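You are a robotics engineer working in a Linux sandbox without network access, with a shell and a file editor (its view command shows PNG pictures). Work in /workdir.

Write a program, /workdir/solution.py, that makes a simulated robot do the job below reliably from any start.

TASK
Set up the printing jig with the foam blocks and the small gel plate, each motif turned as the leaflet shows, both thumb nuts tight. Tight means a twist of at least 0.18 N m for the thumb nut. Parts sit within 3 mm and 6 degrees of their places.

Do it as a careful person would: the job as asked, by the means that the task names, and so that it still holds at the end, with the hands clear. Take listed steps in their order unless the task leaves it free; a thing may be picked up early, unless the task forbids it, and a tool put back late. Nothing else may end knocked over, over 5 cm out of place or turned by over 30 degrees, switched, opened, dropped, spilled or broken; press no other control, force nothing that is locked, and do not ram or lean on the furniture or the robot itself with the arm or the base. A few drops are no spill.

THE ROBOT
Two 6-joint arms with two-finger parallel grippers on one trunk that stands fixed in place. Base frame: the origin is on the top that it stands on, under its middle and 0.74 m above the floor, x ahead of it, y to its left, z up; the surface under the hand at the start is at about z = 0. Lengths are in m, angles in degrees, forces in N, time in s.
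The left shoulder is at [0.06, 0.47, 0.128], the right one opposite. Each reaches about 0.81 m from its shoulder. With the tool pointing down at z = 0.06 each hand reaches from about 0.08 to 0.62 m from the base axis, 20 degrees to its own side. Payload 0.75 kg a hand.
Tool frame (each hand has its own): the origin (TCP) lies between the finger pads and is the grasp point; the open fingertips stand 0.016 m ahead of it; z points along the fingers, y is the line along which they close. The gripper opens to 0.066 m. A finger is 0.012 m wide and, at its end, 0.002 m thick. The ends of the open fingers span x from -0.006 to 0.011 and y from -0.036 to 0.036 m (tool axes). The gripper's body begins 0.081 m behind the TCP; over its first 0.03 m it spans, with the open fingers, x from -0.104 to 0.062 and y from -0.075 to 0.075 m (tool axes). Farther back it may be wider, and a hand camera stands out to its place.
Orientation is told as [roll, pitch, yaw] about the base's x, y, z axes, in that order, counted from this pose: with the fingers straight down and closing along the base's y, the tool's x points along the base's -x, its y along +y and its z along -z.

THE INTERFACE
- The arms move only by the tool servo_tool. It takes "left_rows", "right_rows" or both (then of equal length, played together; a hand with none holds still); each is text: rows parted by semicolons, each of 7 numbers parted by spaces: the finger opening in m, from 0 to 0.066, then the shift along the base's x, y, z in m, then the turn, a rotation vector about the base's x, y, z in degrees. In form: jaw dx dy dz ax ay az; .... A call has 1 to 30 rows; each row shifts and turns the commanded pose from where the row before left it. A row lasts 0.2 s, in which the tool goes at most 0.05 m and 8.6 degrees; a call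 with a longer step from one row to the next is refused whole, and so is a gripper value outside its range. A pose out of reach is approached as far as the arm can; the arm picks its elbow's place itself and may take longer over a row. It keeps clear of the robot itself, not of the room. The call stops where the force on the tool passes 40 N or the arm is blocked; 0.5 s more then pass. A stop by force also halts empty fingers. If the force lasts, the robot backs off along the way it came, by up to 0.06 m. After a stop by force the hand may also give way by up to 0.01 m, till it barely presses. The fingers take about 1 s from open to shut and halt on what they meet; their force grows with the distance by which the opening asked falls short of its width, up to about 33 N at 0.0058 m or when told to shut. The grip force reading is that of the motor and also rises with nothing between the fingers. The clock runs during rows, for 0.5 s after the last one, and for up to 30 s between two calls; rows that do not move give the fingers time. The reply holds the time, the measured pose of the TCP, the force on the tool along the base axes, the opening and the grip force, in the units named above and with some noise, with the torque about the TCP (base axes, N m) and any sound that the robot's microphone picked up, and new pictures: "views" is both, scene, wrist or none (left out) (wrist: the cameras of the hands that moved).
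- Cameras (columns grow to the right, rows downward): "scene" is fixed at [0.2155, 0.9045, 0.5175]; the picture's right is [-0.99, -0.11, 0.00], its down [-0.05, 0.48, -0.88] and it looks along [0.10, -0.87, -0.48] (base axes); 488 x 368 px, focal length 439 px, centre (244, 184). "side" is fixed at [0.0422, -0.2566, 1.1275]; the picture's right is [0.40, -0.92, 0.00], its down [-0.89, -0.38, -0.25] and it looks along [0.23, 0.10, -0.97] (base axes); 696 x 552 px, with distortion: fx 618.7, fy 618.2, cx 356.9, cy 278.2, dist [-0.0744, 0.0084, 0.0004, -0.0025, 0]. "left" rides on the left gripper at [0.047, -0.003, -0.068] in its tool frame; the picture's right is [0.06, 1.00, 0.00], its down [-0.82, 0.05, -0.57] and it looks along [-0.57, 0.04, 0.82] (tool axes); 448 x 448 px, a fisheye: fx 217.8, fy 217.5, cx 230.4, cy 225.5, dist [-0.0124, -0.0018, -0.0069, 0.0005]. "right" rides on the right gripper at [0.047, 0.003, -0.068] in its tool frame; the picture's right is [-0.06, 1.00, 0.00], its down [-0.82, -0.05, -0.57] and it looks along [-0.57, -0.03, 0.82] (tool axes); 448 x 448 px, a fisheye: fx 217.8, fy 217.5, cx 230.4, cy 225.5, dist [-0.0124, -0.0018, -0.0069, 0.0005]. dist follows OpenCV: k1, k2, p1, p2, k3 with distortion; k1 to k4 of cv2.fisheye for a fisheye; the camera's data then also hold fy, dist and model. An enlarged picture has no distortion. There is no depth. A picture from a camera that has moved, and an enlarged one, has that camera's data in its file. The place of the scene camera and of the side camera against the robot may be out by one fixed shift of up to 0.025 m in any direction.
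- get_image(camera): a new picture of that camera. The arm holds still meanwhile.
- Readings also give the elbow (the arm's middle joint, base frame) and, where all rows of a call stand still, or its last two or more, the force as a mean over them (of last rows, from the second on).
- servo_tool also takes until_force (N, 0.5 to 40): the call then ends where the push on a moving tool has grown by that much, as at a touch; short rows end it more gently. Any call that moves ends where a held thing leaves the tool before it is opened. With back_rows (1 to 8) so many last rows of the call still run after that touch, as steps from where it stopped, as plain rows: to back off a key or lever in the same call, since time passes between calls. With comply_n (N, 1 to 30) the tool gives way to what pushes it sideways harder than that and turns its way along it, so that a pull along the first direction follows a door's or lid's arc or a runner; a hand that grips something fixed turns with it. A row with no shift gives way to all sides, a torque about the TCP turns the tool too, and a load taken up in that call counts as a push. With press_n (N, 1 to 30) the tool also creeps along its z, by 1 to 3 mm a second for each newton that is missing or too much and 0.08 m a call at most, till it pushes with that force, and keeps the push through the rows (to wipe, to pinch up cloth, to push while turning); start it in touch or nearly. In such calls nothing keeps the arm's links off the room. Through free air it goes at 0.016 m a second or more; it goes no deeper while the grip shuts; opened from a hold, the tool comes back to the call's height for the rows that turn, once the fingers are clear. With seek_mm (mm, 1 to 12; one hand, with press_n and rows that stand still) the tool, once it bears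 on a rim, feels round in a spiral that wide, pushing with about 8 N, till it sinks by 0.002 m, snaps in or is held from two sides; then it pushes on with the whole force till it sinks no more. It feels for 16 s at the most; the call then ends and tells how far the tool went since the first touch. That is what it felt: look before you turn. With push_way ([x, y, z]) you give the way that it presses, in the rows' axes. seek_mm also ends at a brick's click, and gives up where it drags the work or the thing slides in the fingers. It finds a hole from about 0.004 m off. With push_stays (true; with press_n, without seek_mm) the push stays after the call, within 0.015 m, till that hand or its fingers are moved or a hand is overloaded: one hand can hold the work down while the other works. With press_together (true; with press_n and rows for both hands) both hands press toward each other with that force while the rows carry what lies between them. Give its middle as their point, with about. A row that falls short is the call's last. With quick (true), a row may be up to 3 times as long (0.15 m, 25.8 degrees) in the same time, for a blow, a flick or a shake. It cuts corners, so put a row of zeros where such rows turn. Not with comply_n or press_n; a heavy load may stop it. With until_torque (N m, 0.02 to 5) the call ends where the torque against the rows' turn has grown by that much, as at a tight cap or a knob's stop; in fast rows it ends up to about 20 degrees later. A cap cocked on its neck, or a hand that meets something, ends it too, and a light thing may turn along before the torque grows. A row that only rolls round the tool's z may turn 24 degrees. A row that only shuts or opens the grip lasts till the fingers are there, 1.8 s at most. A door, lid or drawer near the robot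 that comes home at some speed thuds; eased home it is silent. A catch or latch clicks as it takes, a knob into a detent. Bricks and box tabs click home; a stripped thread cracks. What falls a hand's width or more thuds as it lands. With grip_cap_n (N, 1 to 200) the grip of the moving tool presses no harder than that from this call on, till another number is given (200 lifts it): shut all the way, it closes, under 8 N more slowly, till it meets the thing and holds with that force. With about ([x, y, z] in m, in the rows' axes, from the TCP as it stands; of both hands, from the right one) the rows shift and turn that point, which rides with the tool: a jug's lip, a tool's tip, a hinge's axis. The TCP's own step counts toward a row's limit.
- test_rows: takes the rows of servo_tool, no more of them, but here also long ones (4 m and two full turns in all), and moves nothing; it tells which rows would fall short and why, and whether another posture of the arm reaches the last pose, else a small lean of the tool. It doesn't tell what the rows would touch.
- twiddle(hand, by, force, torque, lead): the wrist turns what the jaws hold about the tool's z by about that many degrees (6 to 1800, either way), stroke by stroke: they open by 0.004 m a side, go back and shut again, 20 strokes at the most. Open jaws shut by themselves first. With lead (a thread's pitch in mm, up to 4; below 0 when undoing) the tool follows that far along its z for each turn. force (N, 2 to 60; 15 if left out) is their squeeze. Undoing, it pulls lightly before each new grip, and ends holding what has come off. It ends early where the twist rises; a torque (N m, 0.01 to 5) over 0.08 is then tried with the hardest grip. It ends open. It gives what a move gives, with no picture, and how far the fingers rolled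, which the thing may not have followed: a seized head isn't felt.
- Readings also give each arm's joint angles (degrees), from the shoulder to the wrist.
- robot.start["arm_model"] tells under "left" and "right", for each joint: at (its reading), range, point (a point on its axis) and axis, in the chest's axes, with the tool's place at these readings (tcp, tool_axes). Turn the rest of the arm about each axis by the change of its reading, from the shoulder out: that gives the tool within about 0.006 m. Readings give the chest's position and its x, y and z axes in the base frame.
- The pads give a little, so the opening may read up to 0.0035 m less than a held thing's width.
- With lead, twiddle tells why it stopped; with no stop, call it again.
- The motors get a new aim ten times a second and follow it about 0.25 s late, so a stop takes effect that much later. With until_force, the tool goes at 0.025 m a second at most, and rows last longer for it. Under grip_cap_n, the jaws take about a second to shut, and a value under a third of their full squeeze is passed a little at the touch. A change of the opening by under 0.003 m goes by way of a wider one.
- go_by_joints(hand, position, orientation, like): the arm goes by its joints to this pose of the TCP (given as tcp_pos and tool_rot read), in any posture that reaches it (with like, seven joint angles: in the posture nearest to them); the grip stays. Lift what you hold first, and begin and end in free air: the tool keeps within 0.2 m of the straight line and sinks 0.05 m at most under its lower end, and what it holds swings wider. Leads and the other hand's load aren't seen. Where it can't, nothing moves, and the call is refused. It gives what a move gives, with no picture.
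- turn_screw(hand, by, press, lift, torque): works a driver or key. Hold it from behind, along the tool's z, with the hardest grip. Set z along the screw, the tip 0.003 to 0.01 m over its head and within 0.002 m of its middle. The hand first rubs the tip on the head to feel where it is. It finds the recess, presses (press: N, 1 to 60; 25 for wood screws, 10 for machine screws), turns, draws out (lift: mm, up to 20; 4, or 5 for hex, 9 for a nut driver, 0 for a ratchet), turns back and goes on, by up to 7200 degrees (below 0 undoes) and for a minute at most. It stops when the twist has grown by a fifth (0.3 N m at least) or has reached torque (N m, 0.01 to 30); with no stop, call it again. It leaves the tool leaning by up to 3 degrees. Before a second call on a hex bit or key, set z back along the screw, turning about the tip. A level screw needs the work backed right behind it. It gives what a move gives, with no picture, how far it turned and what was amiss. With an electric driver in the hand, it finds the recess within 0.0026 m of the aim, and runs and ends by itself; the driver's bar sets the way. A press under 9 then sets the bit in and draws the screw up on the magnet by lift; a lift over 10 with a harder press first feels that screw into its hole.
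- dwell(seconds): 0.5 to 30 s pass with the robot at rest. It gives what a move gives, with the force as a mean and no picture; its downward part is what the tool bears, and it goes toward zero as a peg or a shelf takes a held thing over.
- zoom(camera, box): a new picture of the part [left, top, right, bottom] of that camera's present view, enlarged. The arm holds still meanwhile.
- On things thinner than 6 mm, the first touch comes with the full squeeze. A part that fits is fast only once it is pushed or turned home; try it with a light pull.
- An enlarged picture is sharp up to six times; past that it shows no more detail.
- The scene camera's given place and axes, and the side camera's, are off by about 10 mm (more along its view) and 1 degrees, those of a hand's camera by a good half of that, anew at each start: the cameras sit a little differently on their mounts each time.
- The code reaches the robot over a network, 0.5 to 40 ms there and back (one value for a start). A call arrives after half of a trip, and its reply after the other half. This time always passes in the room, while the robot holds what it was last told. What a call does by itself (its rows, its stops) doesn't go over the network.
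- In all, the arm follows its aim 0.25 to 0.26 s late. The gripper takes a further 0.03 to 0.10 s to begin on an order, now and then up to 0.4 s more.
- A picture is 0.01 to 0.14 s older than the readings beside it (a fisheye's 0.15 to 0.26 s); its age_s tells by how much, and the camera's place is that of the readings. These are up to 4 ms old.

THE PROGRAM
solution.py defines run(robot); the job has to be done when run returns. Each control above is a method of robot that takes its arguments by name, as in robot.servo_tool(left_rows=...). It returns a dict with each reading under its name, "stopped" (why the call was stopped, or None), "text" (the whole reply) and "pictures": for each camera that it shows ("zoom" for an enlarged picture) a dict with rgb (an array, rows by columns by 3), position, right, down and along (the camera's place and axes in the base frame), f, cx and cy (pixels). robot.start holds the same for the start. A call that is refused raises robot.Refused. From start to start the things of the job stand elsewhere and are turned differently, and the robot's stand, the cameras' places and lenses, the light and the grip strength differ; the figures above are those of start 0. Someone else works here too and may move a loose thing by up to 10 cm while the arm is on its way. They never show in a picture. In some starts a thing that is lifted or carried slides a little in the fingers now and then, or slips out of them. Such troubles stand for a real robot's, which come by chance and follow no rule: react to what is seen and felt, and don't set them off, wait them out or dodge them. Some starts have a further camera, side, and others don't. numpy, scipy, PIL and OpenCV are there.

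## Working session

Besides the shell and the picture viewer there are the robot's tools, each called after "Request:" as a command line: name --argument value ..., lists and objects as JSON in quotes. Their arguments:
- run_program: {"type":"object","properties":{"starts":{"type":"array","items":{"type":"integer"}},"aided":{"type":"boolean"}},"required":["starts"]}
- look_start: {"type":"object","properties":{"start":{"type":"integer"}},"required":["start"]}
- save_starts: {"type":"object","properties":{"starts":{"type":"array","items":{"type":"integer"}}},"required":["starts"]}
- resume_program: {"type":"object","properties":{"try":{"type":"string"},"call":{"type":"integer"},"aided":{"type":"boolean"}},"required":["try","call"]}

Start 0 reads:
clock: 0.0
left_tcp_pos: [0.3505, 0.0359, 0.2165]
left_tool_rot: [1.1, 0.9, -0.5]
left_ft_force: [1.2, -1.6, 1.0]
left_moment: [0.03, 0.02, 0.0]
left_grip_width: 0.0658
left_gripper_force: 0.0
left_joint angles: [56.2, 42.9, 0.0, 25.7, 0.2, 112.8, 55.7]
left_elbow: [0.1991, 0.2642, 0.3081]
right_tcp_pos: [0.3101, -0.2814, 0.3249]
right_tool_rot: [-0.6, 0.8, 0.1]
right_ft_force: [0.7, -1.2, -0.3]
right_moment: [0.01, 0.01, 0.03]
right_grip_width: 0.0658
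right_gripper_force: 0.0
right_joint angles: [37.1, -5.3, 0.0, 77.4, 0.0, 109.0, 36.9]
right_elbow: [0.087, -0.4506, 0.4324]
chest position: [-0.0, -0.0001, 0.1281]
chest axes: [[1.0, 0.0, 0.0], [0.0, 1.0, 0.0], [0.0, 0.0, 1.0]]
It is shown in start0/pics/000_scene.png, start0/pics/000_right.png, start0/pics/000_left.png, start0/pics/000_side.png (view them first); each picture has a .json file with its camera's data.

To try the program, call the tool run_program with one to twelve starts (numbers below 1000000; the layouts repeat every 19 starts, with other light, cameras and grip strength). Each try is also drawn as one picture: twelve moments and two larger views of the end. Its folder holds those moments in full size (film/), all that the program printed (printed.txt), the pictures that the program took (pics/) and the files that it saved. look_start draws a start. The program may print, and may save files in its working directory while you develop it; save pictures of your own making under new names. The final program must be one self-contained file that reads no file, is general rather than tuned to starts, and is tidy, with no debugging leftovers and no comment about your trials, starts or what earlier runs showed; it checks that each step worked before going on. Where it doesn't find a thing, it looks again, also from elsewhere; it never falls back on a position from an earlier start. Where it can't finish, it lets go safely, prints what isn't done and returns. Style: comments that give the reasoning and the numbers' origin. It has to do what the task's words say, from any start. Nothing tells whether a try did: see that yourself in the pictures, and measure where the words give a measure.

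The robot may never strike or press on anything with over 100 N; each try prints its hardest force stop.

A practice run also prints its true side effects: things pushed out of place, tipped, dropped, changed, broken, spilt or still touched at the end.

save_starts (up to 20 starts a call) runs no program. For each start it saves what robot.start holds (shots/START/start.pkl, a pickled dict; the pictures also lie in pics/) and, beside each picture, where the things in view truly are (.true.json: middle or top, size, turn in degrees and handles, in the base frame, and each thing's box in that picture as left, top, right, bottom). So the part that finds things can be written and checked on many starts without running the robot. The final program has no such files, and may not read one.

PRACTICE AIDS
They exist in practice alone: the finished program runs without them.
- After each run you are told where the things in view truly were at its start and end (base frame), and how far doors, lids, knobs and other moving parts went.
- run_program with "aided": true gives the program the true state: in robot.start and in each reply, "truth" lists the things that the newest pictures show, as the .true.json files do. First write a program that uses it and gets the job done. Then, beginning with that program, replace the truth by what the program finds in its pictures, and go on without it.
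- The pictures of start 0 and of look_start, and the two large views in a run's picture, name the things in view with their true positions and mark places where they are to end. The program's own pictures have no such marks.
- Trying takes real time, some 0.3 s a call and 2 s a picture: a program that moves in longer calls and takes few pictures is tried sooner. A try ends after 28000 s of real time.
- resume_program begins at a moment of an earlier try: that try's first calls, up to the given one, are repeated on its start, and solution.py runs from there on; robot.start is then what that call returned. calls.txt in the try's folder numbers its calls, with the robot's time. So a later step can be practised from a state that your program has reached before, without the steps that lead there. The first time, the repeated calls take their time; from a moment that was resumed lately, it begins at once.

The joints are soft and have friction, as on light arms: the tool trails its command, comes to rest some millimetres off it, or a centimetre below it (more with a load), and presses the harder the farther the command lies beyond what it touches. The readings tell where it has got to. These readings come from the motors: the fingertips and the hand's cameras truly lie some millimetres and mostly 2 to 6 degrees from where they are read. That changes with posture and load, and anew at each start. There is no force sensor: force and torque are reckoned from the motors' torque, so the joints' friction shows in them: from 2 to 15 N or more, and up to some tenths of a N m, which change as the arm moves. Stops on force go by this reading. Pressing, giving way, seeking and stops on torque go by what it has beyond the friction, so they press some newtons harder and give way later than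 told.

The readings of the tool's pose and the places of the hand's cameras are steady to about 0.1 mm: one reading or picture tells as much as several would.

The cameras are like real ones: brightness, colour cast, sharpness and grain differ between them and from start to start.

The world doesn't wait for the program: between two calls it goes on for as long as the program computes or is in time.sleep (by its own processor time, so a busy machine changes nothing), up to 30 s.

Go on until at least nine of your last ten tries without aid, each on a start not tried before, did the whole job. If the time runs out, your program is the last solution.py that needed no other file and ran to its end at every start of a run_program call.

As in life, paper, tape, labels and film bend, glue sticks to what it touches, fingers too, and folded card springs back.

```bash
cd /workdir; ls -laR . | head -50; for f in start0/pics/*.json; do echo $f; cat $f; echo; done; nproc; free -g; python3 -c "import cv2, numpy, scipy; print(cv2.__version__, numpy.__version__, scipy.__version__)"
```

```text
.:
total 16
drwxr-xr-x  4 agent agent 4096 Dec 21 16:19 .
drwxr-xr-x 22 root  root  4096 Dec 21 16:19 ..
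drwxr-xr-x  2 agent agent 4096 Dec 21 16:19 pics
drwxr-xr-x  3 agent agent 4096 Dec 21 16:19 start0

./pics:
total 8
drwxr-xr-x 2 agent agent 4096 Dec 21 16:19 .
drwxr-xr-x 4 agent agent 4096 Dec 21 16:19 ..

./start0:
total 12
drwxr-xr-x 3 agent agent 4096 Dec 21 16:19 .
drwxr-xr-x 4 agent agent 4096 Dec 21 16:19 ..
drwxr-xr-x 2 agent agent 4096 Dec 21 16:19 pics

./start0/pics:
total 1316
drwxr-xr-x 2 agent agent   4096 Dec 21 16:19 .
drwxr-xr-x 3 agent agent   4096 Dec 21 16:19 ..
-rw-r--r-- 1 agent agent    274 Jan  1  1970 000_left.json
-rw-r--r-- 1 agent agent 278814 Jan  1  1970 000_left.png
-rw-r--r-- 1 agent agent    279 Jan  1  1970 000_right.json
-rw-r--r-- 1 agent agent 248623 Jan  1  1970 000_right.png
-rw-r--r-- 1 agent agent    198 Jan  1  1970 000_scene.json
-rw-r--r-- 1 agent agent 265291 Jan  1  1970 000_scene.png
-rw-r--r-- 1 agent agent    278 Jan  1  1970 000_side.json
-rw-r--r-- 1 agent agent 520799 Jan  1  1970 000_side.png
start0/pics/000_left.json
{"position": [0.3048, 0.0324, 0.2852], "right": [-0.0493, 0.9986, 0.0209], "down": [0.8255, 0.029, 0.5636], "along": [0.5622, 0.045, -0.8257], "f": 217.8, "cx": 230.4, "cy": 225.5, "fy": 217.5, "dist": [-0.0124, -0.0018, -0.0069, 0.0005], "model": "fisheye", "age_s": 0.229}
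start0/pics/000_right.json
{"position": [0.2633, -0.2773, 0.3932], "right": [0.0598, 0.9982, -0.0115], "down": [0.8245, -0.0428, 0.5643], "along": [0.5628, -0.0433, -0.8255], "f": 217.8, "cx": 230.4, "cy": 225.5, "fy": 217.5, "dist": [-0.0124, -0.0018, -0.0069, 0.0005], "model": "fisheye", "age_s": 0.201}
start0/pics/000_scene.json
{"position": [0.2155, 0.9045, 0.5175], "right": [-0.9934, -0.1143, 0.0], "down": [-0.0549, 0.4772, -0.8771], "along": [0.1003, -0.8713, -0.4803], "f": 438.9, "cx": 244.0, "cy": 184.0, "age_s": 0.03}
start0/pics/000_side.json
{"position": [0.0422, -0.2566, 1.1275], "right": [0.3957, -0.9184, 0.0], "down": [-0.8896, -0.3833, -0.2484], "along": [0.2281, 0.0983, -0.9687], "f": 618.7, "cx": 356.9, "cy": 278.2, "fy": 618.2, "dist": [-0.0744, 0.0084, 0.0004, -0.0025, 0], "model": "radial", "age_s": 0.043}
2
               total        used        free      shared  buff/cache   available
Mem:               3           0           3           0           0           3
Swap:              0           0           0
4.12.0 2.3.5 1.16.1
```

View /workdir/start0/pics/000_scene.png

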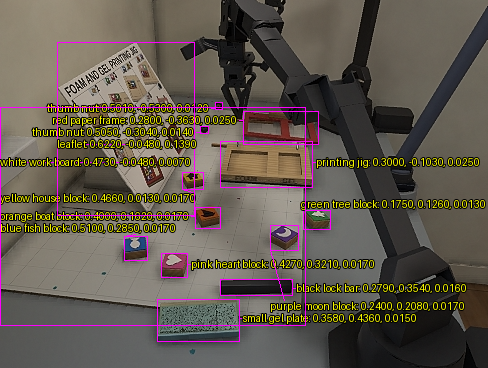

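View /workdir/start0/pics/000_side.png

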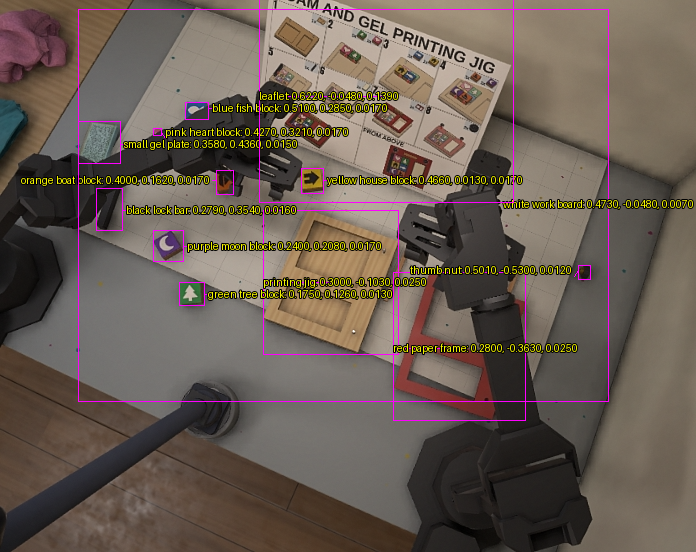

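View /workdir/start0/pics/000_left.png

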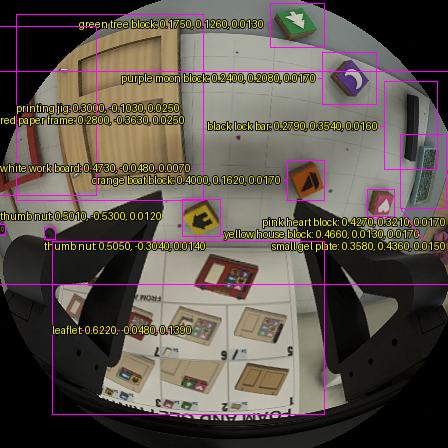

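View /workdir/start0/pics/000_right.png

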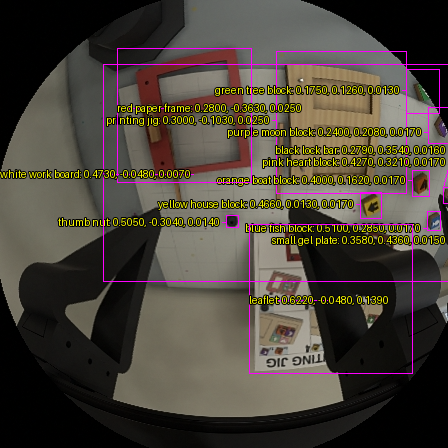

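Request:
save_starts --starts '[0,1,2,3,4,5,6,7,8,9,10,11,12,13,14,15,16,17,18]'

```text
shots/0: start.pkl, pics/000_scene.true.json, pics/000_right.true.json, pics/000_left.true.json, pics/000_side.true.json
shots/1: start.pkl, pics/000_scene.true.json, pics/000_right.true.json, pics/000_left.true.json, pics/000_side.true.json
shots/2: start.pkl, pics/000_scene.true.json, pics/000_right.true.json, pics/000_left.true.json, pics/000_side.true.json
shots/3: start.pkl, pics/000_scene.true.json, pics/000_right.true.json, pics/000_left.true.json, pics/000_side.true.json
shots/4: start.pkl, pics/000_scene.true.json, pics/000_right.true.json, pics/000_left.true.json, pics/000_side.true.json
shots/5: start.pkl, pics/000_scene.true.json, pics/000_right.true.json, pics/000_left.true.json, pics/000_side.true.json
shots/6: start.pkl, pics/000_scene.true.json, pics/000_right.true.json, pics/000_left.true.json, pics/000_side.true.json
shots/7: start.pkl, pics/000_scene.true.json, pics/000_right.true.json, pics/000_left.true.json, pics/000_side.true.json
shots/8: start.pkl, pics/000_scene.true.json, pics/000_right.true.json, pics/000_left.true.json, pics/000_side.true.json
shots/9: start.pkl, pics/000_scene.true.json, pics/000_right.true.json, pics/000_left.true.json, pics/000_side.true.json
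shots/10: start.pkl, pics/000_scene.true.json, pics/000_right.true.json, pics/000_left.true.json, pics/000_side.true.json
shots/11: start.pkl, pics/000_scene.true.json, pics/000_right.true.json, pics/000_left.true.json, pics/000_side.true.json
shots/12: start.pkl, pics/000_scene.true.json, pics/000_right.true.json, pics/000_left.true.json, pics/000_side.true.json
shots/13: start.pkl, pics/000_scene.true.json, pics/000_right.true.json, pics/000_left.true.json, pics/000_side.true.json
shots/14: start.pkl, pics/000_scene.true.json, pics/000_right.true.json, pics/000_left.true.json, pics/000_side.true.json
shots/15: start.pkl, pics/000_scene.true.json, pics/000_right.true.json, pics/000_left.true.json, pics/000_side.true.json
shots/16: start.pkl, pics/000_scene.true.json, pics/000_right.true.json, pics/000_left.true.json, pics/000_side.true.json
shots/17: start.pkl, pics/000_scene.true.json, pics/000_right.true.json, pics/000_left.true.json, pics/000_side.true.json
shots/18: start.pkl, pics/000_scene.true.json, pics/000_right.true.json, pics/000_left.true.json, pics/000_side.true.json
```

```bash
cd /workdir; ls -R shots/0; cat shots/0/pics/000_side.true.json; echo; python3 -c "
import pickle
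d=pickle.load(open('shots/0/start.pkl','rb'))
for k,v in d.items():
    if k=='pictures':
        for c,p in v.items():
            print(c,{a:(b.shape if a=='rgb' else b) for a,b in p.items()})
    else: print(k,':',v)
"
```

```text
shots/0:
pics
start.pkl

shots/0/pics:
000_left.json
000_left.png
000_left.true.json
000_right.json
000_right.png
000_right.true.json
000_scene.json
000_scene.png
000_scene.true.json
000_side.json
000_side.png
000_side.true.json
{"time_s": 0.0, "things": [{"name": "printing jig", "centre": [0.3, -0.103, 0.025], "size": [0.22, 0.182, 0.038], "yaw": -177.0, "tilt": 0, "foot_top_z": [0.006, 0.044], "box": [263, 210, 398, 354]}, {"name": "pink heart block", "centre": [0.427, 0.321, 0.017], "size": [0.04, 0.04, 0.022], "yaw": -86.0, "tilt": 0, "foot_top_z": [0.006, 0.028], "box": [153, 128, 161, 135]}, {"name": "green tree block", "centre": [0.175, 0.126, 0.013], "size": [0.04, 0.04, 0.022], "yaw": -61.0, "tilt": 7, "foot_top_z": [0.0, 0.027], "box": [179, 282, 204, 305]}, {"name": "yellow house block", "centre": [0.466, 0.013, 0.017], "size": [0.04, 0.04, 0.022], "yaw": -150.0, "tilt": 0, "foot_top_z": [0.006, 0.028], "box": [301, 168, 323, 193]}, {"name": "blue fish block", "centre": [0.51, 0.285, 0.017], "size": [0.04, 0.04, 0.022], "yaw": 111.0, "tilt": 0, "foot_top_z": [0.006, 0.028], "box": [185, 102, 208, 119]}, {"name": "purple moon block", "centre": [0.24, 0.208, 0.017], "size": [0.04, 0.04, 0.022], "yaw": -34.0, "tilt": 0, "foot_top_z": [0.006, 0.028], "box": [153, 230, 183, 261]}, {"name": "orange boat block", "centre": [0.4, 0.162, 0.017], "size": [0.04, 0.04, 0.022], "yaw": -149.0, "tilt": 0, "foot_top_z": [0.006, 0.028], "box": [216, 170, 233, 194]}, {"name": "black lock bar", "centre": [0.279, 0.354, 0.016], "size": [0.016, 0.118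, 0.02], "yaw": 100.0, "tilt": 0, "foot_top_z": [0.006, 0.027], "box": [96, 188, 122, 230]}, {"name": "small gel plate", "centre": [0.358, 0.436, 0.015], "size": [0.056, 0.12, 0.022], "yaw": -78.0, "tilt": 6, "foot_top_z": [0.0, 0.03], "box": [78, 121, 120, 163]}, {"name": "red paper frame", "centre": [0.28, -0.363, 0.025], "size": [0.22, 0.182, 0.026], "yaw": -175.0, "tilt": 5, "foot_top_z": [0.003, 0.048], "box": [393, 272, 525, 420]}, {"name": "thumb nut", "centre": [0.501, -0.53, 0.012], "size": [0.026, 0.024, 0.016], "yaw": 6.0, "tilt": 90, "foot_top_z": [-0.005, 0.03], "box": [578, 265, 590, 279]}, {"name": "thumb nut", "centre": [0.505, -0.304, 0.014], "size": [0.026, 0.024, 0.016], "yaw": 75.0, "tilt": 0, "foot_top_z": [0.006, 0.022]}, {"name": "white work board", "centre": [0.473, -0.048, 0.007], "size": [0.92, 0.54, 0.014], "yaw": -90.0, "tilt": 0, "foot_top_z": [0.0, 0.014], "box": [78, 9, 608, 401]}, {"name": "leaflet", "centre": [0.622, -0.048, 0.139], "size": [0.42, 0.193, 0.265], "yaw": -90.0, "tilt": 0, "foot_top_z": [0.006, 0.271], "box": [259, -8, 513, 202]}]}
stopped : None
text : clock: 0.0
left_tcp_pos: [0.3505, 0.0359, 0.2165]
left_tool_rot: [1.1, 0.9, -0.5]
left_ft_force: [1.2, -1.6, 1.0]
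left_moment: [0.03, 0.02, 0.0]
left_grip_width: 0.0658
left_gripper_force: 0.0
left_joint angles: [56.2, 42.9, 0.0, 25.7, 0.2, 112.8, 55.7]
left_elbow: [0.1991, 0.2642, 0.3081]
right_tcp_pos: [0.3101, -0.2814, 0.3249]
right_tool_rot: [-0.6, 0.8, 0.1]
right_ft_force: [0.7, -1.2, -0.3]
right_moment: [0.01, 0.01, 0.03]
right_grip_width: 0.0658
right_gripper_force: 0.0
right_joint angles: [37.1, -5.3, 0.0, 77.4, 0.0, 109.0, 36.9]
right_elbow: [0.087, -0.4506, 0.4324]
chest position: [-0.0, -0.0001, 0.1281]
chest axes: [[1.0, 0.0, 0.0], [0.0, 1.0, 0.0], [0.0, 0.0, 1.0]]
clock : 0.0
left_tcp_pos : [0.3505, 0.0359, 0.2165]
left_tool_rot : [1.1, 0.9, -0.5]
left_ft_force : [1.2, -1.6, 1.0]
left_moment : [0.03, 0.02, 0.0]
left_grip_width : 0.0658
left_gripper_force : 0.0
left_joint angles : [56.2, 42.9, 0.0, 25.7, 0.2, 112.8, 55.7]
left_elbow : [0.1991, 0.2642, 0.3081]
right_tcp_pos : [0.3101, -0.2814, 0.3249]
right_tool_rot : [-0.6, 0.8, 0.1]
right_ft_force : [0.7, -1.2, -0.3]
right_moment : [0.01, 0.01, 0.03]
right_grip_width : 0.0658
right_gripper_force : 0.0
right_joint angles : [37.1, -5.3, 0.0, 77.4, 0.0, 109.0, 36.9]
right_elbow : [0.087, -0.4506, 0.4324]
chest position : [-0.0, -0.0001, 0.1281]
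chest axes : [[1.0, 0.0, 0.0], [0.0, 1.0, 0.0], [0.0, 0.0, 1.0]]
scene {'position': array([0.2155, 0.9045, 0.5175]), 'right': array([-0.9934, -0.1143,  0.    ]), 'down': array([-0.0549,  0.4772, -0.8771]), 'along': array([ 0.1003, -0.8713, -0.4803]), 'f': 438.9, 'cx': 244.0, 'cy': 184.0, 'age_s': 0.03, 'rgb': (368, 488, 3)}
right {'position': array([ 0.2633, -0.2773,  0.3932]), 'right': array([ 0.0598,  0.9982, -0.0115]), 'down': array([ 0.8245, -0.0428,  0.5643]), 'along': array([ 0.5628, -0.0433, -0.8255]), 'f': 217.8, 'cx': 230.4, 'cy': 225.5, 'fy': 217.5, 'dist': array([-0.0124, -0.0018, -0.0069,  0.0005]), 'model': 'fisheye', 'age_s': 0.201, 'rgb': (448, 448, 3)}
left {'position': array([0.3048, 0.0324, 0.2852]), 'right': array([-0.0493,  0.9986,  0.0209]), 'down': array([0.8255, 0.029 , 0.5636]), 'along': array([ 0.5622,  0.045 , -0.8257]), 'f': 217.8, 'cx': 230.4, 'cy': 225.5, 'fy': 217.5, 'dist': array([-0.0124, -0.0018, -0.0069,  0.0005]), 'model': 'fisheye', 'age_s': 0.229, 'rgb': (448, 448, 3)}
side {'position': array([ 0.0422, -0.2566,  1.1275]), 'right': array([ 0.3957, -0.9184,  0.    ]), 'down': array([-0.8896, -0.3833, -0.2484]), 'along': array([ 0.2281,  0.0983, -0.9687]), 'f': 618.7, 'cx': 356.9, 'cy': 278.2, 'fy': 618.2, 'dist': array([-0.0744,  0.0084,  0.0004, -0.0025,  0.    ]), 'model': 'radial', 'age_s': 0.043, 'rgb': (552, 696, 3)}
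arm_model : {'left': {'at': [56.17, 42.93, 0.0, 25.73, 0.16, 112.8, 55.72], 'range': [[-175.0, 175.0], [-104.0, 70.0], [0.0, 0.0], [2.0, 178.0], [-175.0, 175.0], [-105.0, 126.0], [-175.0, 175.0]], 'point': [[0.06, 0.47, -0.048], [0.06, 0.47, 0.0], [0.06, 0.47, 0.0], [0.198, 0.264, 0.1791], [0.3017, 0.1093, 0.2519], [0.3536, 0.0319, 0.2883], [0.3519, 0.034, 0.1835]], 'axis': [[0.0, 0.0, -1.0], [0.8307, 0.5567, 0.0], [0.0, 0.0, 0.0], [0.8307, 0.5567, 0.0], [-0.5186, 0.7738, -0.3638], [0.8313, 0.5559, -0.0026], [0.0163, -0.0198, 0.9997]], 'slides': [False, False, False, False, False, False, False], 'tcp': [0.3504, 0.0358, 0.0886], 'tool_axes': [[-0.9998, 0.0079, 0.0157], [0.0082, 0.9998, 0.0196], [-0.0155, 0.0198, -0.9997]]}, 'right': {'at': [37.05, -5.31, 0.0, 77.37, 0.0, 109.0, 36.89], 'range': [[-175.0, 175.0], [-104.0, 70.0], [0.0, 0.0], [2.0, 178.0], [-175.0, 175.0], [-105.0, 126.0], [-175.0, 175.0]], 'point': [[0.06, -0.47, -0.048], [0.06, -0.47, 0.0], [0.06, -0.47, 0.0], [0.0852, -0.451, 0.3043], [0.237, -0.3363, 0.3659], [0.3129, -0.279, 0.3967], [0.3114, -0.2802, 0.2919]], 'axis': [[0.0, 0.0, 1.0], [-0.6025, 0.7981, 0.0], [0.0, 0.0, 0.0], [-0.6025, 0.7981, 0.0], [0.7593, 0.5733, 0.308], [-0.6025, 0.7981, 0.0], [-0.0148, -0.0112, -0.9998]], 'slides': [False, False, False, False, False, False, False], 'tcp': [0.3101, -0.2813, 0.197], 'tool_axes': [[-0.9999, -0.002, 0.014], [-0.0021, 0.9999, -0.0111], [-0.014, -0.0112, -0.9998]]}}
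```

```bash
cd /workdir; mkdir -p dev; cat > dev/mont.py <<'E'
import pickle,cv2,numpy as np,json,glob
for cam,name in (('side','side'),('scene','scene')):
    ims=[]
    for s in range(19):
        d=pickle.load(open(f'shots/{s}/start.pkl','rb'))
        p=d['pictures']
        if cam in p:
            im=p[cam]['rgb'][:,:,::-1].copy()
            print(s,cam,im.shape,p[cam]['position'],p[cam]['along'],p[cam]['f'])
            im=cv2.resize(im,(600,460))
        else:
            print(s,'no',cam); im=np.zeros((460,600,3),np.uint8)
        cv2.putText(im,str(s),(5,30),0,1,(0,255,255),2)
        ims.append(im)
    ims.append(ims[0]*0)
    for k in range(0,20,10):
        sub=ims[k:k+10]+[ims[0]*0]*2
        cv2.imwrite(f'dev/m_{name}{k}.jpg',np.vstack([np.hstack(sub[i:i+3]) for i in range(0,12,3)]))
E
python3 dev/mont.py
python3 - <<'E'
import json,glob,pickle
for s in range(19):
    th={}
    for f in glob.glob(f'/workdir/shots/{s}/pics/*.true.json'):
        for t in json.load(open(f))['things']:
            th[(t['name'],tuple(t['centre']))]=t
    d=pickle.load(open(f'/workdir/shots/{s}/start.pkl','rb'))
    print('--',s,d['left_tcp_pos'],d['right_tcp_pos'],d['arm_model']['left']['point'][1],d['chest position'])
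    for k in sorted(th):
        t=th[k];print('   ',t['name'],t['centre'],t['size'],t['yaw'],t['tilt'],t['foot_top_z'], {a:b for a,b in t.items() if a not in('name','centre','size','yaw','tilt','foot_top_z','box')} or '')
E
```

```text
0 side (552, 696, 3) [ 0.0422 -0.2566  1.1275] [ 0.2281  0.0983 -0.9687] 618.7
1 side (552, 696, 3) [ 0.0179 -0.2008  1.1167] [ 0.1895  0.1489 -0.9705] 609.4
2 side (552, 696, 3) [-0.4825  0.7032  1.1185] [ 0.5429 -0.4447 -0.7124] 691.4
3 side (552, 696, 3) [-0.8898  1.4897  1.2921] [ 0.5454 -0.65   -0.5292] 691.4
4 side (552, 696, 3) [-0.0708  0.8477  1.071 ] [ 0.2687 -0.6241 -0.7337] 691.4
5 side (552, 696, 3) [0.0406 0.5255 0.9601] [ 0.2215 -0.4481 -0.8661] 541.7
6 side (552, 696, 3) [-0.4902  0.8667  0.8377] [ 0.6125 -0.5939 -0.5217] 691.4
7 side (552, 696, 3) [-0.1957  0.1433  1.4291] [ 0.3932 -0.0689 -0.9169] 691.4
8 side (552, 696, 3) [ 0.0735 -0.2151  1.074 ] [ 0.2441  0.1609 -0.9563] 659.4
9 side (552, 696, 3) [-0.1163 -0.4346  0.9535] [ 0.4686  0.4114 -0.7817] 691.4
10 side (552, 696, 3) [0.4744 1.003  0.9251] [-0.165  -0.7538 -0.636 ] 691.4
11 side (552, 696, 3) [-0.2836  1.1123  0.4972] [ 0.4883 -0.8256 -0.2827] 691.4
12 side (552, 696, 3) [-0.3052  0.878   1.0369] [ 0.4452 -0.577  -0.6848] 691.4
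13 side (552, 696, 3) [-0.3709  1.2076  1.3614] [ 0.3651 -0.602  -0.7101] 691.4
14 side (552, 696, 3) [ 0.0073 -0.4361  0.9285] [ 0.277  0.479 -0.833] 645.9
15 side (552, 696, 3) [-0.2277  0.5188  0.8506] [ 0.467  -0.446  -0.7635] 679.6
16 side (552, 696, 3) [-0.443   0.7696  1.417 ] [ 0.4494 -0.4408 -0.777 ] 691.4
17 side (552, 696, 3) [-0.2317 -0.2204  1.4436] [ 0.3154  0.1081 -0.9428] 691.4
18 side (552, 696, 3) [-0.1871  0.7289  1.3206] [ 0.3644 -0.491  -0.7913] 691.4
0 scene (368, 488, 3) [0.2155 0.9045 0.5175] [ 0.1003 -0.8713 -0.4803] 438.9
1 scene (368, 488, 3) [0.2398 1.0018 0.3309] [ 0.0386 -0.9588 -0.2814] 463.5
2 scene (368, 488, 3) [-0.0416  0.919   0.5318] [ 0.343  -0.8213 -0.4559] 468.1
3 scene (368, 488, 3) [-0.2845  0.6614  0.5457] [ 0.6578 -0.6006 -0.4545] 477.4
4 scene (368, 488, 3) [0.3381 0.882  0.3749] [-0.0618 -0.9378 -0.3416] 505.5
5 scene (368, 488, 3) [0.5549 0.8914 0.377 ] [-0.3282 -0.8827 -0.3363] 447.9
6 scene (368, 488, 3) [0.0486 0.9131 0.4652] [ 0.2537 -0.8622 -0.4385] 505.5
7 scene (368, 488, 3) [0.1539 0.9441 0.3669] [ 0.2501 -0.9229 -0.2926] 501.8
8 scene (368, 488, 3) [0.2963 0.8968 0.4295] [ 0.066  -0.9056 -0.4189] 487.3
9 scene (368, 488, 3) [-0.1055  0.8426  0.4632] [ 0.4498 -0.7976 -0.402 ] 432.6
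10 scene (368, 488, 3) [-0.0351  0.8167  0.4489] [ 0.3396 -0.8531 -0.396 ] 490.8
11 scene (368, 488, 3) [0.6038 0.8598 0.4116] [-0.2926 -0.8735 -0.389 ] 478.5
12 scene (368, 488, 3) [0.3019 1.2804 0.5414] [-0.0921 -0.9276 -0.3621] 505.5
13 scene (368, 488, 3) [0.232  1.0316 0.3752] [-0.0346 -0.9492 -0.3128] 480.4
14 scene (368, 488, 3) [-0.0915  1.2158  0.6569] [ 0.271  -0.8426 -0.4655] 505.5
15 scene (368, 488, 3) [0.3741 0.9    0.4796] [-0.1024 -0.8849 -0.4544] 459.8
16 scene (368, 488, 3) [0.1344 0.8152 0.3656] [ 0.2786 -0.8959 -0.3462] 505.5
17 scene (368, 488, 3) [0.4768 0.8523 0.5096] [-0.2376 -0.8428 -0.483 ] 431.8
18 scene (368, 488, 3) [0.1426 1.0075 0.4568] [ 0.1041 -0.913  -0.3944] 500.6
-- 0 [0.3505, 0.0359, 0.2165] [0.3101, -0.2814, 0.3249] [0.06, 0.47, 0.0] [-0.0, -0.0001, 0.1281]
    black lock bar [0.279, 0.354, 0.016] [0.016, 0.118, 0.02] 100.0 0 [0.006, 0.027] 
    blue fish block [0.51, 0.285, 0.017] [0.04, 0.04, 0.022] 111.0 0 [0.006, 0.028] 
    green tree block [0.175, 0.126, 0.013] [0.04, 0.04, 0.022] -61.0 7 [0.0, 0.027] 
    leaflet [0.622, -0.048, 0.139] [0.42, 0.193, 0.265] -90.0 0 [0.006, 0.271] 
    orange boat block [0.4, 0.162, 0.017] [0.04, 0.04, 0.022] -149.0 0 [0.006, 0.028] 
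    pink heart block [0.427, 0.321, 0.017] [0.04, 0.04, 0.022] -86.0 0 [0.006, 0.028] 
    printing jig [0.3, -0.103, 0.025] [0.22, 0.182, 0.038] -177.0 0 [0.006, 0.044] 
    purple moon block [0.24, 0.208, 0.017] [0.04, 0.04, 0.022] -34.0 0 [0.006, 0.028] 
    red paper frame [0.28, -0.363, 0.025] [0.22, 0.182, 0.026] -175.0 5 [0.003, 0.048] 
    small gel plate [0.358, 0.436, 0.015] [0.056, 0.12, 0.022] -78.0 6 [0.0, 0.03] 
    thumb nut [0.501, -0.53, 0.012] [0.026, 0.024, 0.016] 6.0 90 [-0.005, 0.03] 
    thumb nut [0.505, -0.304, 0.014] [0.026, 0.024, 0.016] 75.0 0 [0.006, 0.022] 
    white work board [0.473, -0.048, 0.007] [0.92, 0.54, 0.014] -90.0 0 [0.0, 0.014] 
    yellow house block [0.466, 0.013, 0.017] [0.04, 0.04, 0.022] -150.0 0 [0.006, 0.028] 
-- 1 [0.3639, 0.2047, 0.2178] [0.3387, -0.0925, 0.2168] [0.06, 0.47, 0.0] [-0.0, 0.0001, 0.1279]
    black lock bar [0.157, 0.273, 0.016] [0.016, 0.118, 0.02] 50.0 0 [0.006, 0.027] 
    blue fish block [0.161, 0.12, 0.017] [0.04, 0.04, 0.022] -59.0 0 [0.006, 0.028] 
    green tree block [0.436, 0.361, 0.017] [0.04, 0.04, 0.022] -131.0 0 [0.006, 0.028] 
    leaflet [0.572, 0.002, 0.139] [0.42, 0.193, 0.265] -90.0 0 [0.006, 0.271] 
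    orange boat block [0.304, 0.16, 0.017] [0.04, 0.04, 0.022] 177.0 0 [0.006, 0.028] 
    pink heart block [0.232, 0.377, 0.017] [0.04, 0.04, 0.022] 7.0 0 [0.006, 0.028] 
    printing jig [0.314, 0.002, 0.025] [0.22, 0.182, 0.038] -90.0 0 [0.006, 0.044] 
    purple moon block [0.391, 0.198, 0.017] [0.04, 0.04, 0.022] -91.0 0 [0.006, 0.028] 
    red paper frame [0.289, -0.318, 0.025] [0.22, 0.182, 0.026] 171.0 3 [0.006, 0.044] 
    small gel plate [0.266, 0.508, 0.015] [0.056, 0.12, 0.022] -161.0 3 [0.0, 0.029] 
    thumb nut [0.173, -0.162, 0.014] [0.026, 0.024, 0.016] 127.0 0 [0.006, 0.022] 
    thumb nut [0.285, -0.506, 0.008] [0.026, 0.024, 0.016] 9.0 0 [0.0, 0.016] 
    white work board [0.423, 0.002, 0.007] [0.92, 0.54, 0.014] -90.0 0 [0.0, 0.014] 
    yellow house block [0.397, 0.277, 0.017] [0.04, 0.04, 0.022] -166.0 0 [0.006, 0.028] 
-- 2 [0.4059, 0.2711, 0.2188] [0.3351, -0.1045, 0.2177] [0.06, 0.47, 0.0] [-0.0, 0.0001, 0.1281]
    black lock bar [0.41, 0.4, 0.016] [0.016, 0.118, 0.02] -73.0 0 [0.006, 0.027] 
    blue fish block [0.286, 0.167, 0.017] [0.04, 0.04, 0.022] 151.0 0 [0.006, 0.028] 
    green tree block [0.389, 0.333, 0.017] [0.04, 0.04, 0.022] -148.0 0 [0.006, 0.028] 
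    leaflet [0.622, 0.002, 0.139] [0.42, 0.193, 0.265] -90.0 0 [0.006, 0.271] 
    orange boat block [0.2, 0.171, 0.017] [0.04, 0.04, 0.022] -106.0 15 [0.0, 0.033] 
    pink heart block [0.239, 0.282, 0.017] [0.04, 0.04, 0.022] 115.0 0 [0.006, 0.028] 
    printing jig [0.346, -0.046, 0.025] [0.22, 0.182, 0.038] -175.0 0 [0.006, 0.044] 
    purple moon block [0.319, 0.327, 0.017] [0.04, 0.04, 0.022] -40.0 0 [0.006, 0.028] 
    red paper frame [0.318, -0.272, 0.023] [0.22, 0.182, 0.026] 6.0 3 [0.006, 0.04] 
    small gel plate [0.329, 0.48, 0.015] [0.056, 0.12, 0.022] -86.0 7 [0.0, 0.03] 
    thumb nut [0.243, -0.415, 0.014] [0.026, 0.024, 0.016] 119.0 0 [0.006, 0.022] 
    thumb nut [0.511, -0.509, 0.008] [0.026, 0.024, 0.016] 131.0 0 [0.0, 0.016] 
    white work board [0.473, 0.002, 0.007] [0.92, 0.54, 0.014] -90.0 0 [0.0, 0.014] 
    yellow house block [0.511, 0.365, 0.017] [0.04, 0.04, 0.022] 170.0 0 [0.006, 0.028] 
-- 3 [0.3657, 0.202, 0.2189] [0.2704, -0.099, 0.2714] [0.06, 0.47, 0.0] [0.0, -0.0, 0.1279]
    black lock bar [0.377, 0.472, 0.01] [0.016, 0.118, 0.02] 41.0 0 [0.0, 0.021] 
    blue fish block [0.278, 0.303, 0.017] [0.04, 0.04, 0.022] 138.0 0 [0.006, 0.028] 
    green tree block [0.441, 0.14, 0.017] [0.04, 0.04, 0.022] -76.0 0 [0.006, 0.028] 
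    leaflet [0.622, -0.048, 0.139] [0.42, 0.193, 0.265] -90.0 0 [0.006, 0.271] 
    orange boat block [0.31, 0.146, 0.017] [0.04, 0.04, 0.022] -158.0 0 [0.006, 0.028] 
    pink heart block [0.244, 0.132, 0.017] [0.04, 0.04, 0.022] 87.0 0 [0.006, 0.028] 
    printing jig [0.379, -0.059, 0.025] [0.22, 0.182, 0.038] -13.0 0 [0.006, 0.044] 
    purple moon block [0.316, 0.222, 0.017] [0.04, 0.04, 0.022] 106.0 0 [0.006, 0.028] 
    red paper frame [0.384, -0.31, 0.027] [0.22, 0.182, 0.026] -90.0 0 [0.014, 0.04] 
    small gel plate [0.395, 0.343, 0.017] [0.056, 0.12, 0.022] -113.0 0 [0.006, 0.028] 
    thumb nut [0.308, -0.522, 0.008] [0.026, 0.024, 0.016] 179.0 0 [0.0, 0.016] 
    thumb nut [0.552, -0.289, 0.014] [0.026, 0.024, 0.016] -5.0 0 [0.006, 0.022] 
    white work board [0.473, -0.048, 0.007] [0.92, 0.54, 0.014] -90.0 0 [0.0, 0.014] 
    yellow house block [0.504, 0.318, 0.017] [0.04, 0.04, 0.022] -114.0 0 [0.006, 0.028] 
-- 4 [0.3382, 0.0992, 0.2177] [0.3108, -0.1685, 0.284] [0.06, 0.47, 0.0] [-0.0, 0.0001, 0.128]
    black lock bar [0.375, 0.381, 0.016] [0.016, 0.118, 0.02] 58.0 0 [0.006, 0.027] 
    blue fish block [0.387, -0.147, 0.017] [0.04, 0.04, 0.022] -162.0 0 [0.006, 0.028] 
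    green tree block [0.291, 0.19, 0.017] [0.04, 0.04, 0.022] 72.0 0 [0.006, 0.028] 
    leaflet [0.622, -0.048, 0.139] [0.42, 0.193, 0.265] -90.0 0 [0.006, 0.271] 
    orange boat block [0.478, 0.039, 0.017] [0.04, 0.04, 0.022] 16.0 0 [0.006, 0.028] 
    pink heart block [0.077, 0.088, 0.011] [0.04, 0.04, 0.022] -120.0 0 [0.0, 0.022] 
    printing jig [0.234, -0.045, 0.025] [0.22, 0.182, 0.038] 80.0 0 [0.006, 0.044] 
    purple moon block [0.248, 0.256, 0.017] [0.04, 0.04, 0.022] -82.0 0 [0.006, 0.028] 
    red paper frame [0.288, -0.318, 0.027] [0.22, 0.182, 0.026] -87.0 0 [0.014, 0.04] 
    small gel plate [0.383, 0.29, 0.017] [0.056, 0.12, 0.022] -87.0 0 [0.006, 0.028] 
    thumb nut [0.448, -0.468, 0.014] [0.026, 0.024, 0.016] -40.0 0 [0.006, 0.022] 
    thumb nut [0.505, -0.43, 0.014] [0.026, 0.024, 0.016] -14.0 0 [0.006, 0.022] 
    white work board [0.473, -0.048, 0.007] [0.92, 0.54, 0.014] -90.0 0 [0.0, 0.014] 
    yellow house block [0.486, 0.285, 0.017] [0.04, 0.04, 0.022] 136.0 0 [0.006, 0.028] 
-- 5 [0.3151, 0.1601, 0.239] [0.3314, -0.1179, 0.2177] [0.06, 0.47, 0.0] [-0.0001, -0.0, 0.1281]
    black lock bar [0.383, 0.367, 0.016] [0.016, 0.118, 0.02] -93.0 0 [0.006, 0.027] 
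    blue fish block [0.496, 0.216, 0.017] [0.04, 0.04, 0.022] 160.0 0 [0.006, 0.028] 
    green tree block [0.222, 0.059, 0.017] [0.04, 0.04, 0.022] -144.0 0 [0.006, 0.028] 
    leaflet [0.622, -0.048, 0.139] [0.42, 0.193, 0.265] -90.0 0 [0.006, 0.271] 
    orange boat block [0.51, 0.315, 0.017] [0.04, 0.04, 0.022] -128.0 0 [0.006, 0.028] 
    pink heart block [0.355, 0.484, 0.011] [0.04, 0.04, 0.022] 107.0 0 [0.0, 0.022] 
    printing jig [0.364, -0.048, 0.025] [0.22, 0.182, 0.038] -90.0 0 [0.006, 0.044] 
    purple moon block [0.419, 0.174, 0.017] [0.04, 0.04, 0.022] 143.0 0 [0.006, 0.028] 
    red paper frame [0.249, -0.306, 0.023] [0.22, 0.182, 0.026] 109.0 5 [0.0, 0.045] 
    small gel plate [0.383, 0.29, 0.017] [0.056, 0.12, 0.022] -87.0 0 [0.006, 0.028] 
    thumb nut [0.359, -0.501, 0.014] [0.026, 0.024, 0.016] 160.0 0 [0.006, 0.022] 
    thumb nut [0.492, -0.269, 0.014] [0.026, 0.024, 0.016] -56.0 0 [0.006, 0.022] 
    white work board [0.473, -0.048, 0.007] [0.92, 0.54, 0.014] -90.0 0 [0.0, 0.014] 
    yellow house block [0.275, 0.244, 0.017] [0.04, 0.04, 0.022] 175.0 0 [0.006, 0.028] 
-- 6 [0.3181, 0.1533, 0.2182] [0.3383, -0.0941, 0.217] [0.06, 0.47, 0.0] [-0.0002, -0.0001, 0.128]
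    black lock bar [0.275, 0.379, 0.016] [0.016, 0.118, 0.02] -111.0 0 [0.006, 0.027] 
    blue fish block [0.218, 0.029, 0.017] [0.04, 0.04, 0.022] 28.0 0 [0.006, 0.028] 
    green tree block [0.321, 0.276, 0.017] [0.04, 0.04, 0.022] 178.0 0 [0.006, 0.028] 
    leaflet [0.622, -0.048, 0.139] [0.42, 0.193, 0.265] -90.0 0 [0.006, 0.271] 
    orange boat block [0.365, 0.199, 0.017] [0.04, 0.04, 0.022] -72.0 0 [0.006, 0.028] 
    pink heart block [0.42, 0.463, 0.011] [0.04, 0.04, 0.022] -64.0 0 [0.0, 0.022] 
    printing jig [0.364, -0.048, 0.025] [0.22, 0.182, 0.038] -90.0 0 [0.006, 0.044] 
    purple moon block [0.223, 0.185, 0.017] [0.04, 0.04, 0.022] -115.0 0 [0.006, 0.028] 
    red paper frame [0.384, -0.31, 0.027] [0.22, 0.182, 0.026] -90.0 0 [0.014, 0.04] 
    small gel plate [0.514, 0.307, 0.017] [0.056, 0.12, 0.022] -71.0 0 [0.006, 0.028] 
    thumb nut [0.276, -0.449, 0.014] [0.026, 0.024, 0.016] -122.0 0 [0.006, 0.022] 
    thumb nut [0.515, -0.468, 0.014] [0.026, 0.024, 0.016] 144.0 0 [0.006, 0.022] 
    white work board [0.473, -0.048, 0.007] [0.92, 0.54, 0.014] -90.0 0 [0.0, 0.014] 
    yellow house block [0.241, 0.274, 0.017] [0.04, 0.04, 0.022] 31.0 0 [0.006, 0.028] 
-- 7 [0.3667, 0.2, 0.2187] [0.2807, -0.0611, 0.2692] [0.06, 0.47, 0.0] [0.0001, 0.0002, 0.1281]
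    black lock bar [0.321, 0.219, 0.016] [0.016, 0.118, 0.02] 87.0 0 [0.006, 0.027] 
    blue fish block [0.32, 0.31, 0.017] [0.04, 0.04, 0.022] -52.0 0 [0.006, 0.028] 
    green tree block [0.418, 0.127, 0.017] [0.04, 0.04, 0.022] -82.0 0 [0.006, 0.028] 
    leaflet [0.622, -0.048, 0.139] [0.42, 0.193, 0.265] -90.0 0 [0.006, 0.271] 
    orange boat block [0.508, 0.205, 0.017] [0.04, 0.04, 0.022] -141.0 0 [0.006, 0.028] 
    pink heart block [0.254, 0.275, 0.017] [0.04, 0.04, 0.022] 14.0 0 [0.006, 0.028] 
    printing jig [0.336, -0.048, 0.025] [0.22, 0.182, 0.038] -78.0 0 [0.006, 0.044] 
    purple moon block [0.204, 0.14, 0.017] [0.04, 0.04, 0.022] -146.0 0 [0.006, 0.028] 
    red paper frame [0.353, -0.326, 0.023] [0.22, 0.182, 0.026] -170.0 3 [0.006, 0.041] 
    small gel plate [0.504, 0.354, 0.017] [0.056, 0.12, 0.022] -165.0 0 [0.006, 0.028] 
    thumb nut [0.501, -0.549, 0.008] [0.026, 0.024, 0.016] -26.0 0 [0.0, 0.016] 
    thumb nut [0.516, -0.458, 0.014] [0.026, 0.024, 0.016] -28.0 0 [0.006, 0.022] 
    white work board [0.473, -0.048, 0.007] [0.92, 0.54, 0.014] -90.0 0 [0.0, 0.014] 
    yellow house block [0.474, 0.479, 0.011] [0.04, 0.04, 0.022] 80.0 0 [0.0, 0.022] 
-- 8 [0.3472, 0.0592, 0.2167] [0.2812, -0.2146, 0.3097] [0.06, 0.47, 0.0] [-0.0001, 0.0001, 0.1278]
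    black lock bar [0.268, 0.423, 0.015] [0.016, 0.118, 0.02] 115.0 9 [0.0, 0.03] 
    blue fish block [0.321, 0.217, 0.017] [0.04, 0.04, 0.022] -93.0 0 [0.006, 0.028] 
    green tree block [0.207, 0.227, 0.017] [0.04, 0.04, 0.022] 97.0 0 [0.006, 0.028] 
    leaflet [0.622, -0.048, 0.139] [0.42, 0.193, 0.265] -90.0 0 [0.006, 0.271] 
    orange boat block [0.442, -0.104, 0.017] [0.04, 0.04, 0.022] -6.0 0 [0.006, 0.028] 
    pink heart block [0.511, 0.289, 0.017] [0.04, 0.04, 0.022] 113.0 0 [0.006, 0.028] 
    printing jig [0.288, -0.058, 0.025] [0.22, 0.182, 0.038] 98.0 0 [0.006, 0.044] 
    purple moon block [0.242, 0.291, 0.017] [0.04, 0.04, 0.022] 173.0 0 [0.006, 0.028] 
    red paper frame [0.384, -0.31, 0.027] [0.22, 0.182, 0.026] -90.0 0 [0.014, 0.04] 
    small gel plate [0.457, 0.367, 0.017] [0.056, 0.12, 0.022] 78.0 0 [0.006, 0.028] 
    thumb nut [0.249, -0.276, 0.014] [0.026, 0.024, 0.016] -26.0 0 [0.006, 0.022] 
    thumb nut [0.448, -0.451, 0.014] [0.026, 0.024, 0.016] -22.0 0 [0.006, 0.022] 
    white work board [0.473, -0.048, 0.007] [0.92, 0.54, 0.014] -90.0 0 [0.0, 0.014] 
    yellow house block [0.413, 0.194, 0.017] [0.04, 0.04, 0.022] -143.0 0 [0.006, 0.028] 
-- 9 [0.3254, 0.1366, 0.2186] [0.3123, -0.1634, 0.2192] [0.06, 0.47, 0.0] [0.0, -0.0, 0.1281]
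    black lock bar [0.478, 0.461, 0.01] [0.016, 0.118, 0.02] 86.0 0 [0.0, 0.021] 
    blue fish block [0.486, 0.358, 0.017] [0.04, 0.04, 0.022] -14.0 0 [0.006, 0.028] 
    green tree block [0.165, 0.123, 0.011] [0.04, 0.04, 0.022] -83.0 0 [0.0, 0.022] 
    leaflet [0.622, -0.048, 0.139] [0.42, 0.193, 0.265] -90.0 0 [0.006, 0.271] 
    orange boat block [0.542, 0.208, 0.017] [0.04, 0.04, 0.022] 31.0 0 [0.006, 0.028] 
    pink heart block [0.426, 0.073, 0.017] [0.04, 0.04, 0.022] -166.0 0 [0.006, 0.028] 
    printing jig [0.211, -0.068, 0.025] [0.22, 0.182, 0.038] -17.0 0 [0.006, 0.044] 
    purple moon block [0.279, 0.376, 0.017] [0.04, 0.04, 0.022] 71.0 0 [0.006, 0.028] 
    red paper frame [0.384, -0.31, 0.027] [0.22, 0.182, 0.026] -90.0 0 [0.014, 0.04] 
    small gel plate [0.383, 0.332, 0.017] [0.056, 0.12, 0.022] -71.0 0 [0.006, 0.028] 
    thumb nut [0.305, -0.457, 0.014] [0.026, 0.024, 0.016] 87.0 0 [0.006, 0.022] 
    thumb nut [0.426, -0.161, 0.014] [0.026, 0.024, 0.016] -150.0 0 [0.006, 0.022] 
    white work board [0.473, -0.048, 0.007] [0.92, 0.54, 0.014] -90.0 0 [0.0, 0.014] 
    yellow house block [0.308, 0.165, 0.017] [0.04, 0.04, 0.022] 144.0 0 [0.006, 0.028] 
-- 10 [0.3501, 0.0389, 0.2159] [0.3397, -0.243, 0.2621] [0.06, 0.47, 0.0] [0.0002, -0.0, 0.128]
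    black lock bar [0.236, 0.27, 0.016] [0.016, 0.118, 0.02] -153.0 0 [0.006, 0.027] 
    blue fish block [0.484, 0.325, 0.017] [0.04, 0.04, 0.022] 27.0 0 [0.006, 0.028] 
    green tree block [0.31, 0.191, 0.017] [0.04, 0.04, 0.022] -148.0 0 [0.006, 0.028] 
    leaflet [0.622, -0.048, 0.139] [0.42, 0.193, 0.265] -90.0 0 [0.006, 0.271] 
    orange boat block [0.512, 0.202, 0.017] [0.04, 0.04, 0.022] 163.0 0 [0.006, 0.028] 
    pink heart block [0.381, 0.379, 0.017] [0.04, 0.04, 0.022] 114.0 0 [0.006, 0.028] 
    printing jig [0.364, -0.048, 0.025] [0.22, 0.182, 0.038] -90.0 0 [0.006, 0.044] 
    purple moon block [0.294, 0.392, 0.017] [0.04, 0.04, 0.022] 15.0 0 [0.006, 0.028] 
    red paper frame [0.34, -0.527, 0.018] [0.22, 0.182, 0.026] -18.0 2 [0.0, 0.036] 
    small gel plate [0.383, 0.29, 0.017] [0.056, 0.12, 0.022] -87.0 0 [0.006, 0.028] 
    thumb nut [0.222, -0.366, 0.014] [0.026, 0.024, 0.016] 89.0 0 [0.006, 0.022] 
    thumb nut [0.235, -0.295, 0.014] [0.026, 0.024, 0.016] 40.0 0 [0.006, 0.022] 
    white work board [0.473, -0.048, 0.007] [0.92, 0.54, 0.014] -90.0 0 [0.0, 0.014] 
    yellow house block [0.208, -0.007, 0.017] [0.04, 0.04, 0.022] 146.0 0 [0.006, 0.028] 
-- 11 [0.3445, 0.0766, 0.2398] [0.3198, -0.1483, 0.2413] [0.06, 0.47, 0.0] [-0.0001, 0.0001, 0.128]
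    black lock bar [0.249, 0.165, 0.016] [0.016, 0.118, 0.02] 125.0 0 [0.006, 0.027] 
    blue fish block [0.463, 0.127, 0.017] [0.04, 0.04, 0.022] 3.0 0 [0.006, 0.028] 
    green tree block [0.261, 0.308, 0.017] [0.04, 0.04, 0.022] 33.0 0 [0.006, 0.028] 
    leaflet [0.622, -0.048, 0.139] [0.42, 0.193, 0.265] -90.0 0 [0.006, 0.271] 
    orange boat block [0.453, -0.107, 0.017] [0.04, 0.04, 0.022] 56.0 0 [0.006, 0.028] 
    pink heart block [0.328, 0.262, 0.017] [0.04, 0.04, 0.022] -126.0 0 [0.006, 0.028] 
    printing jig [0.293, -0.067, 0.025] [0.22, 0.182, 0.038] -1.0 0 [0.006, 0.044] 
    purple moon block [0.444, 0.433, 0.014] [0.04, 0.04, 0.022] 73.0 10 [0.0, 0.029] 
    red paper frame [0.384, -0.31, 0.027] [0.22, 0.182, 0.026] -90.0 0 [0.014, 0.04] 
    small gel plate [0.324, 0.074, 0.017] [0.056, 0.12, 0.022] -85.0 0 [0.006, 0.028] 
    thumb nut [0.274, -0.449, 0.014] [0.026, 0.024, 0.016] -16.0 0 [0.006, 0.022] 
    thumb nut [0.486, -0.557, 0.008] [0.026, 0.024, 0.016] -44.0 0 [0.0, 0.016] 
    white work board [0.473, -0.048, 0.007] [0.92, 0.54, 0.014] -90.0 0 [0.0, 0.014] 
    yellow house block [0.522, 0.319, 0.017] [0.04, 0.04, 0.022] 59.0 0 [0.006, 0.028] 
-- 12 [0.3806, 0.3791, 0.2591] [0.3945, -0.4699, 0.2023] [0.06, 0.47, 0.0] [-0.0001, -0.0002, 0.1282]
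    black lock bar [0.357, 0.15, 0.016] [0.016, 0.118, 0.02] -88.0 0 [0.006, 0.027] 
    blue fish block [0.159, 0.222, 0.017] [0.04, 0.04, 0.022] 127.0 0 [0.006, 0.028] 
    folded teal t-shirt [0.242, 0.736, 0.03] [0.18, 0.199, 0.02] -89.0 0 [0.02, 0.041] 
    green tree block [0.225, 0.37, 0.017] [0.04, 0.04, 0.022] 75.0 0 [0.006, 0.028] 
    orange boat block [0.295, 0.478, 0.015] [0.04, 0.04, 0.022] 57.0 9 [0.0, 0.03] 
    pink heart block [0.341, 0.226, 0.017] [0.04, 0.04, 0.022] 85.0 0 [0.006, 0.028] Traceback (most recent call last):
  File "<stdin>", line 10, in <module>
KeyError: 'size'
```

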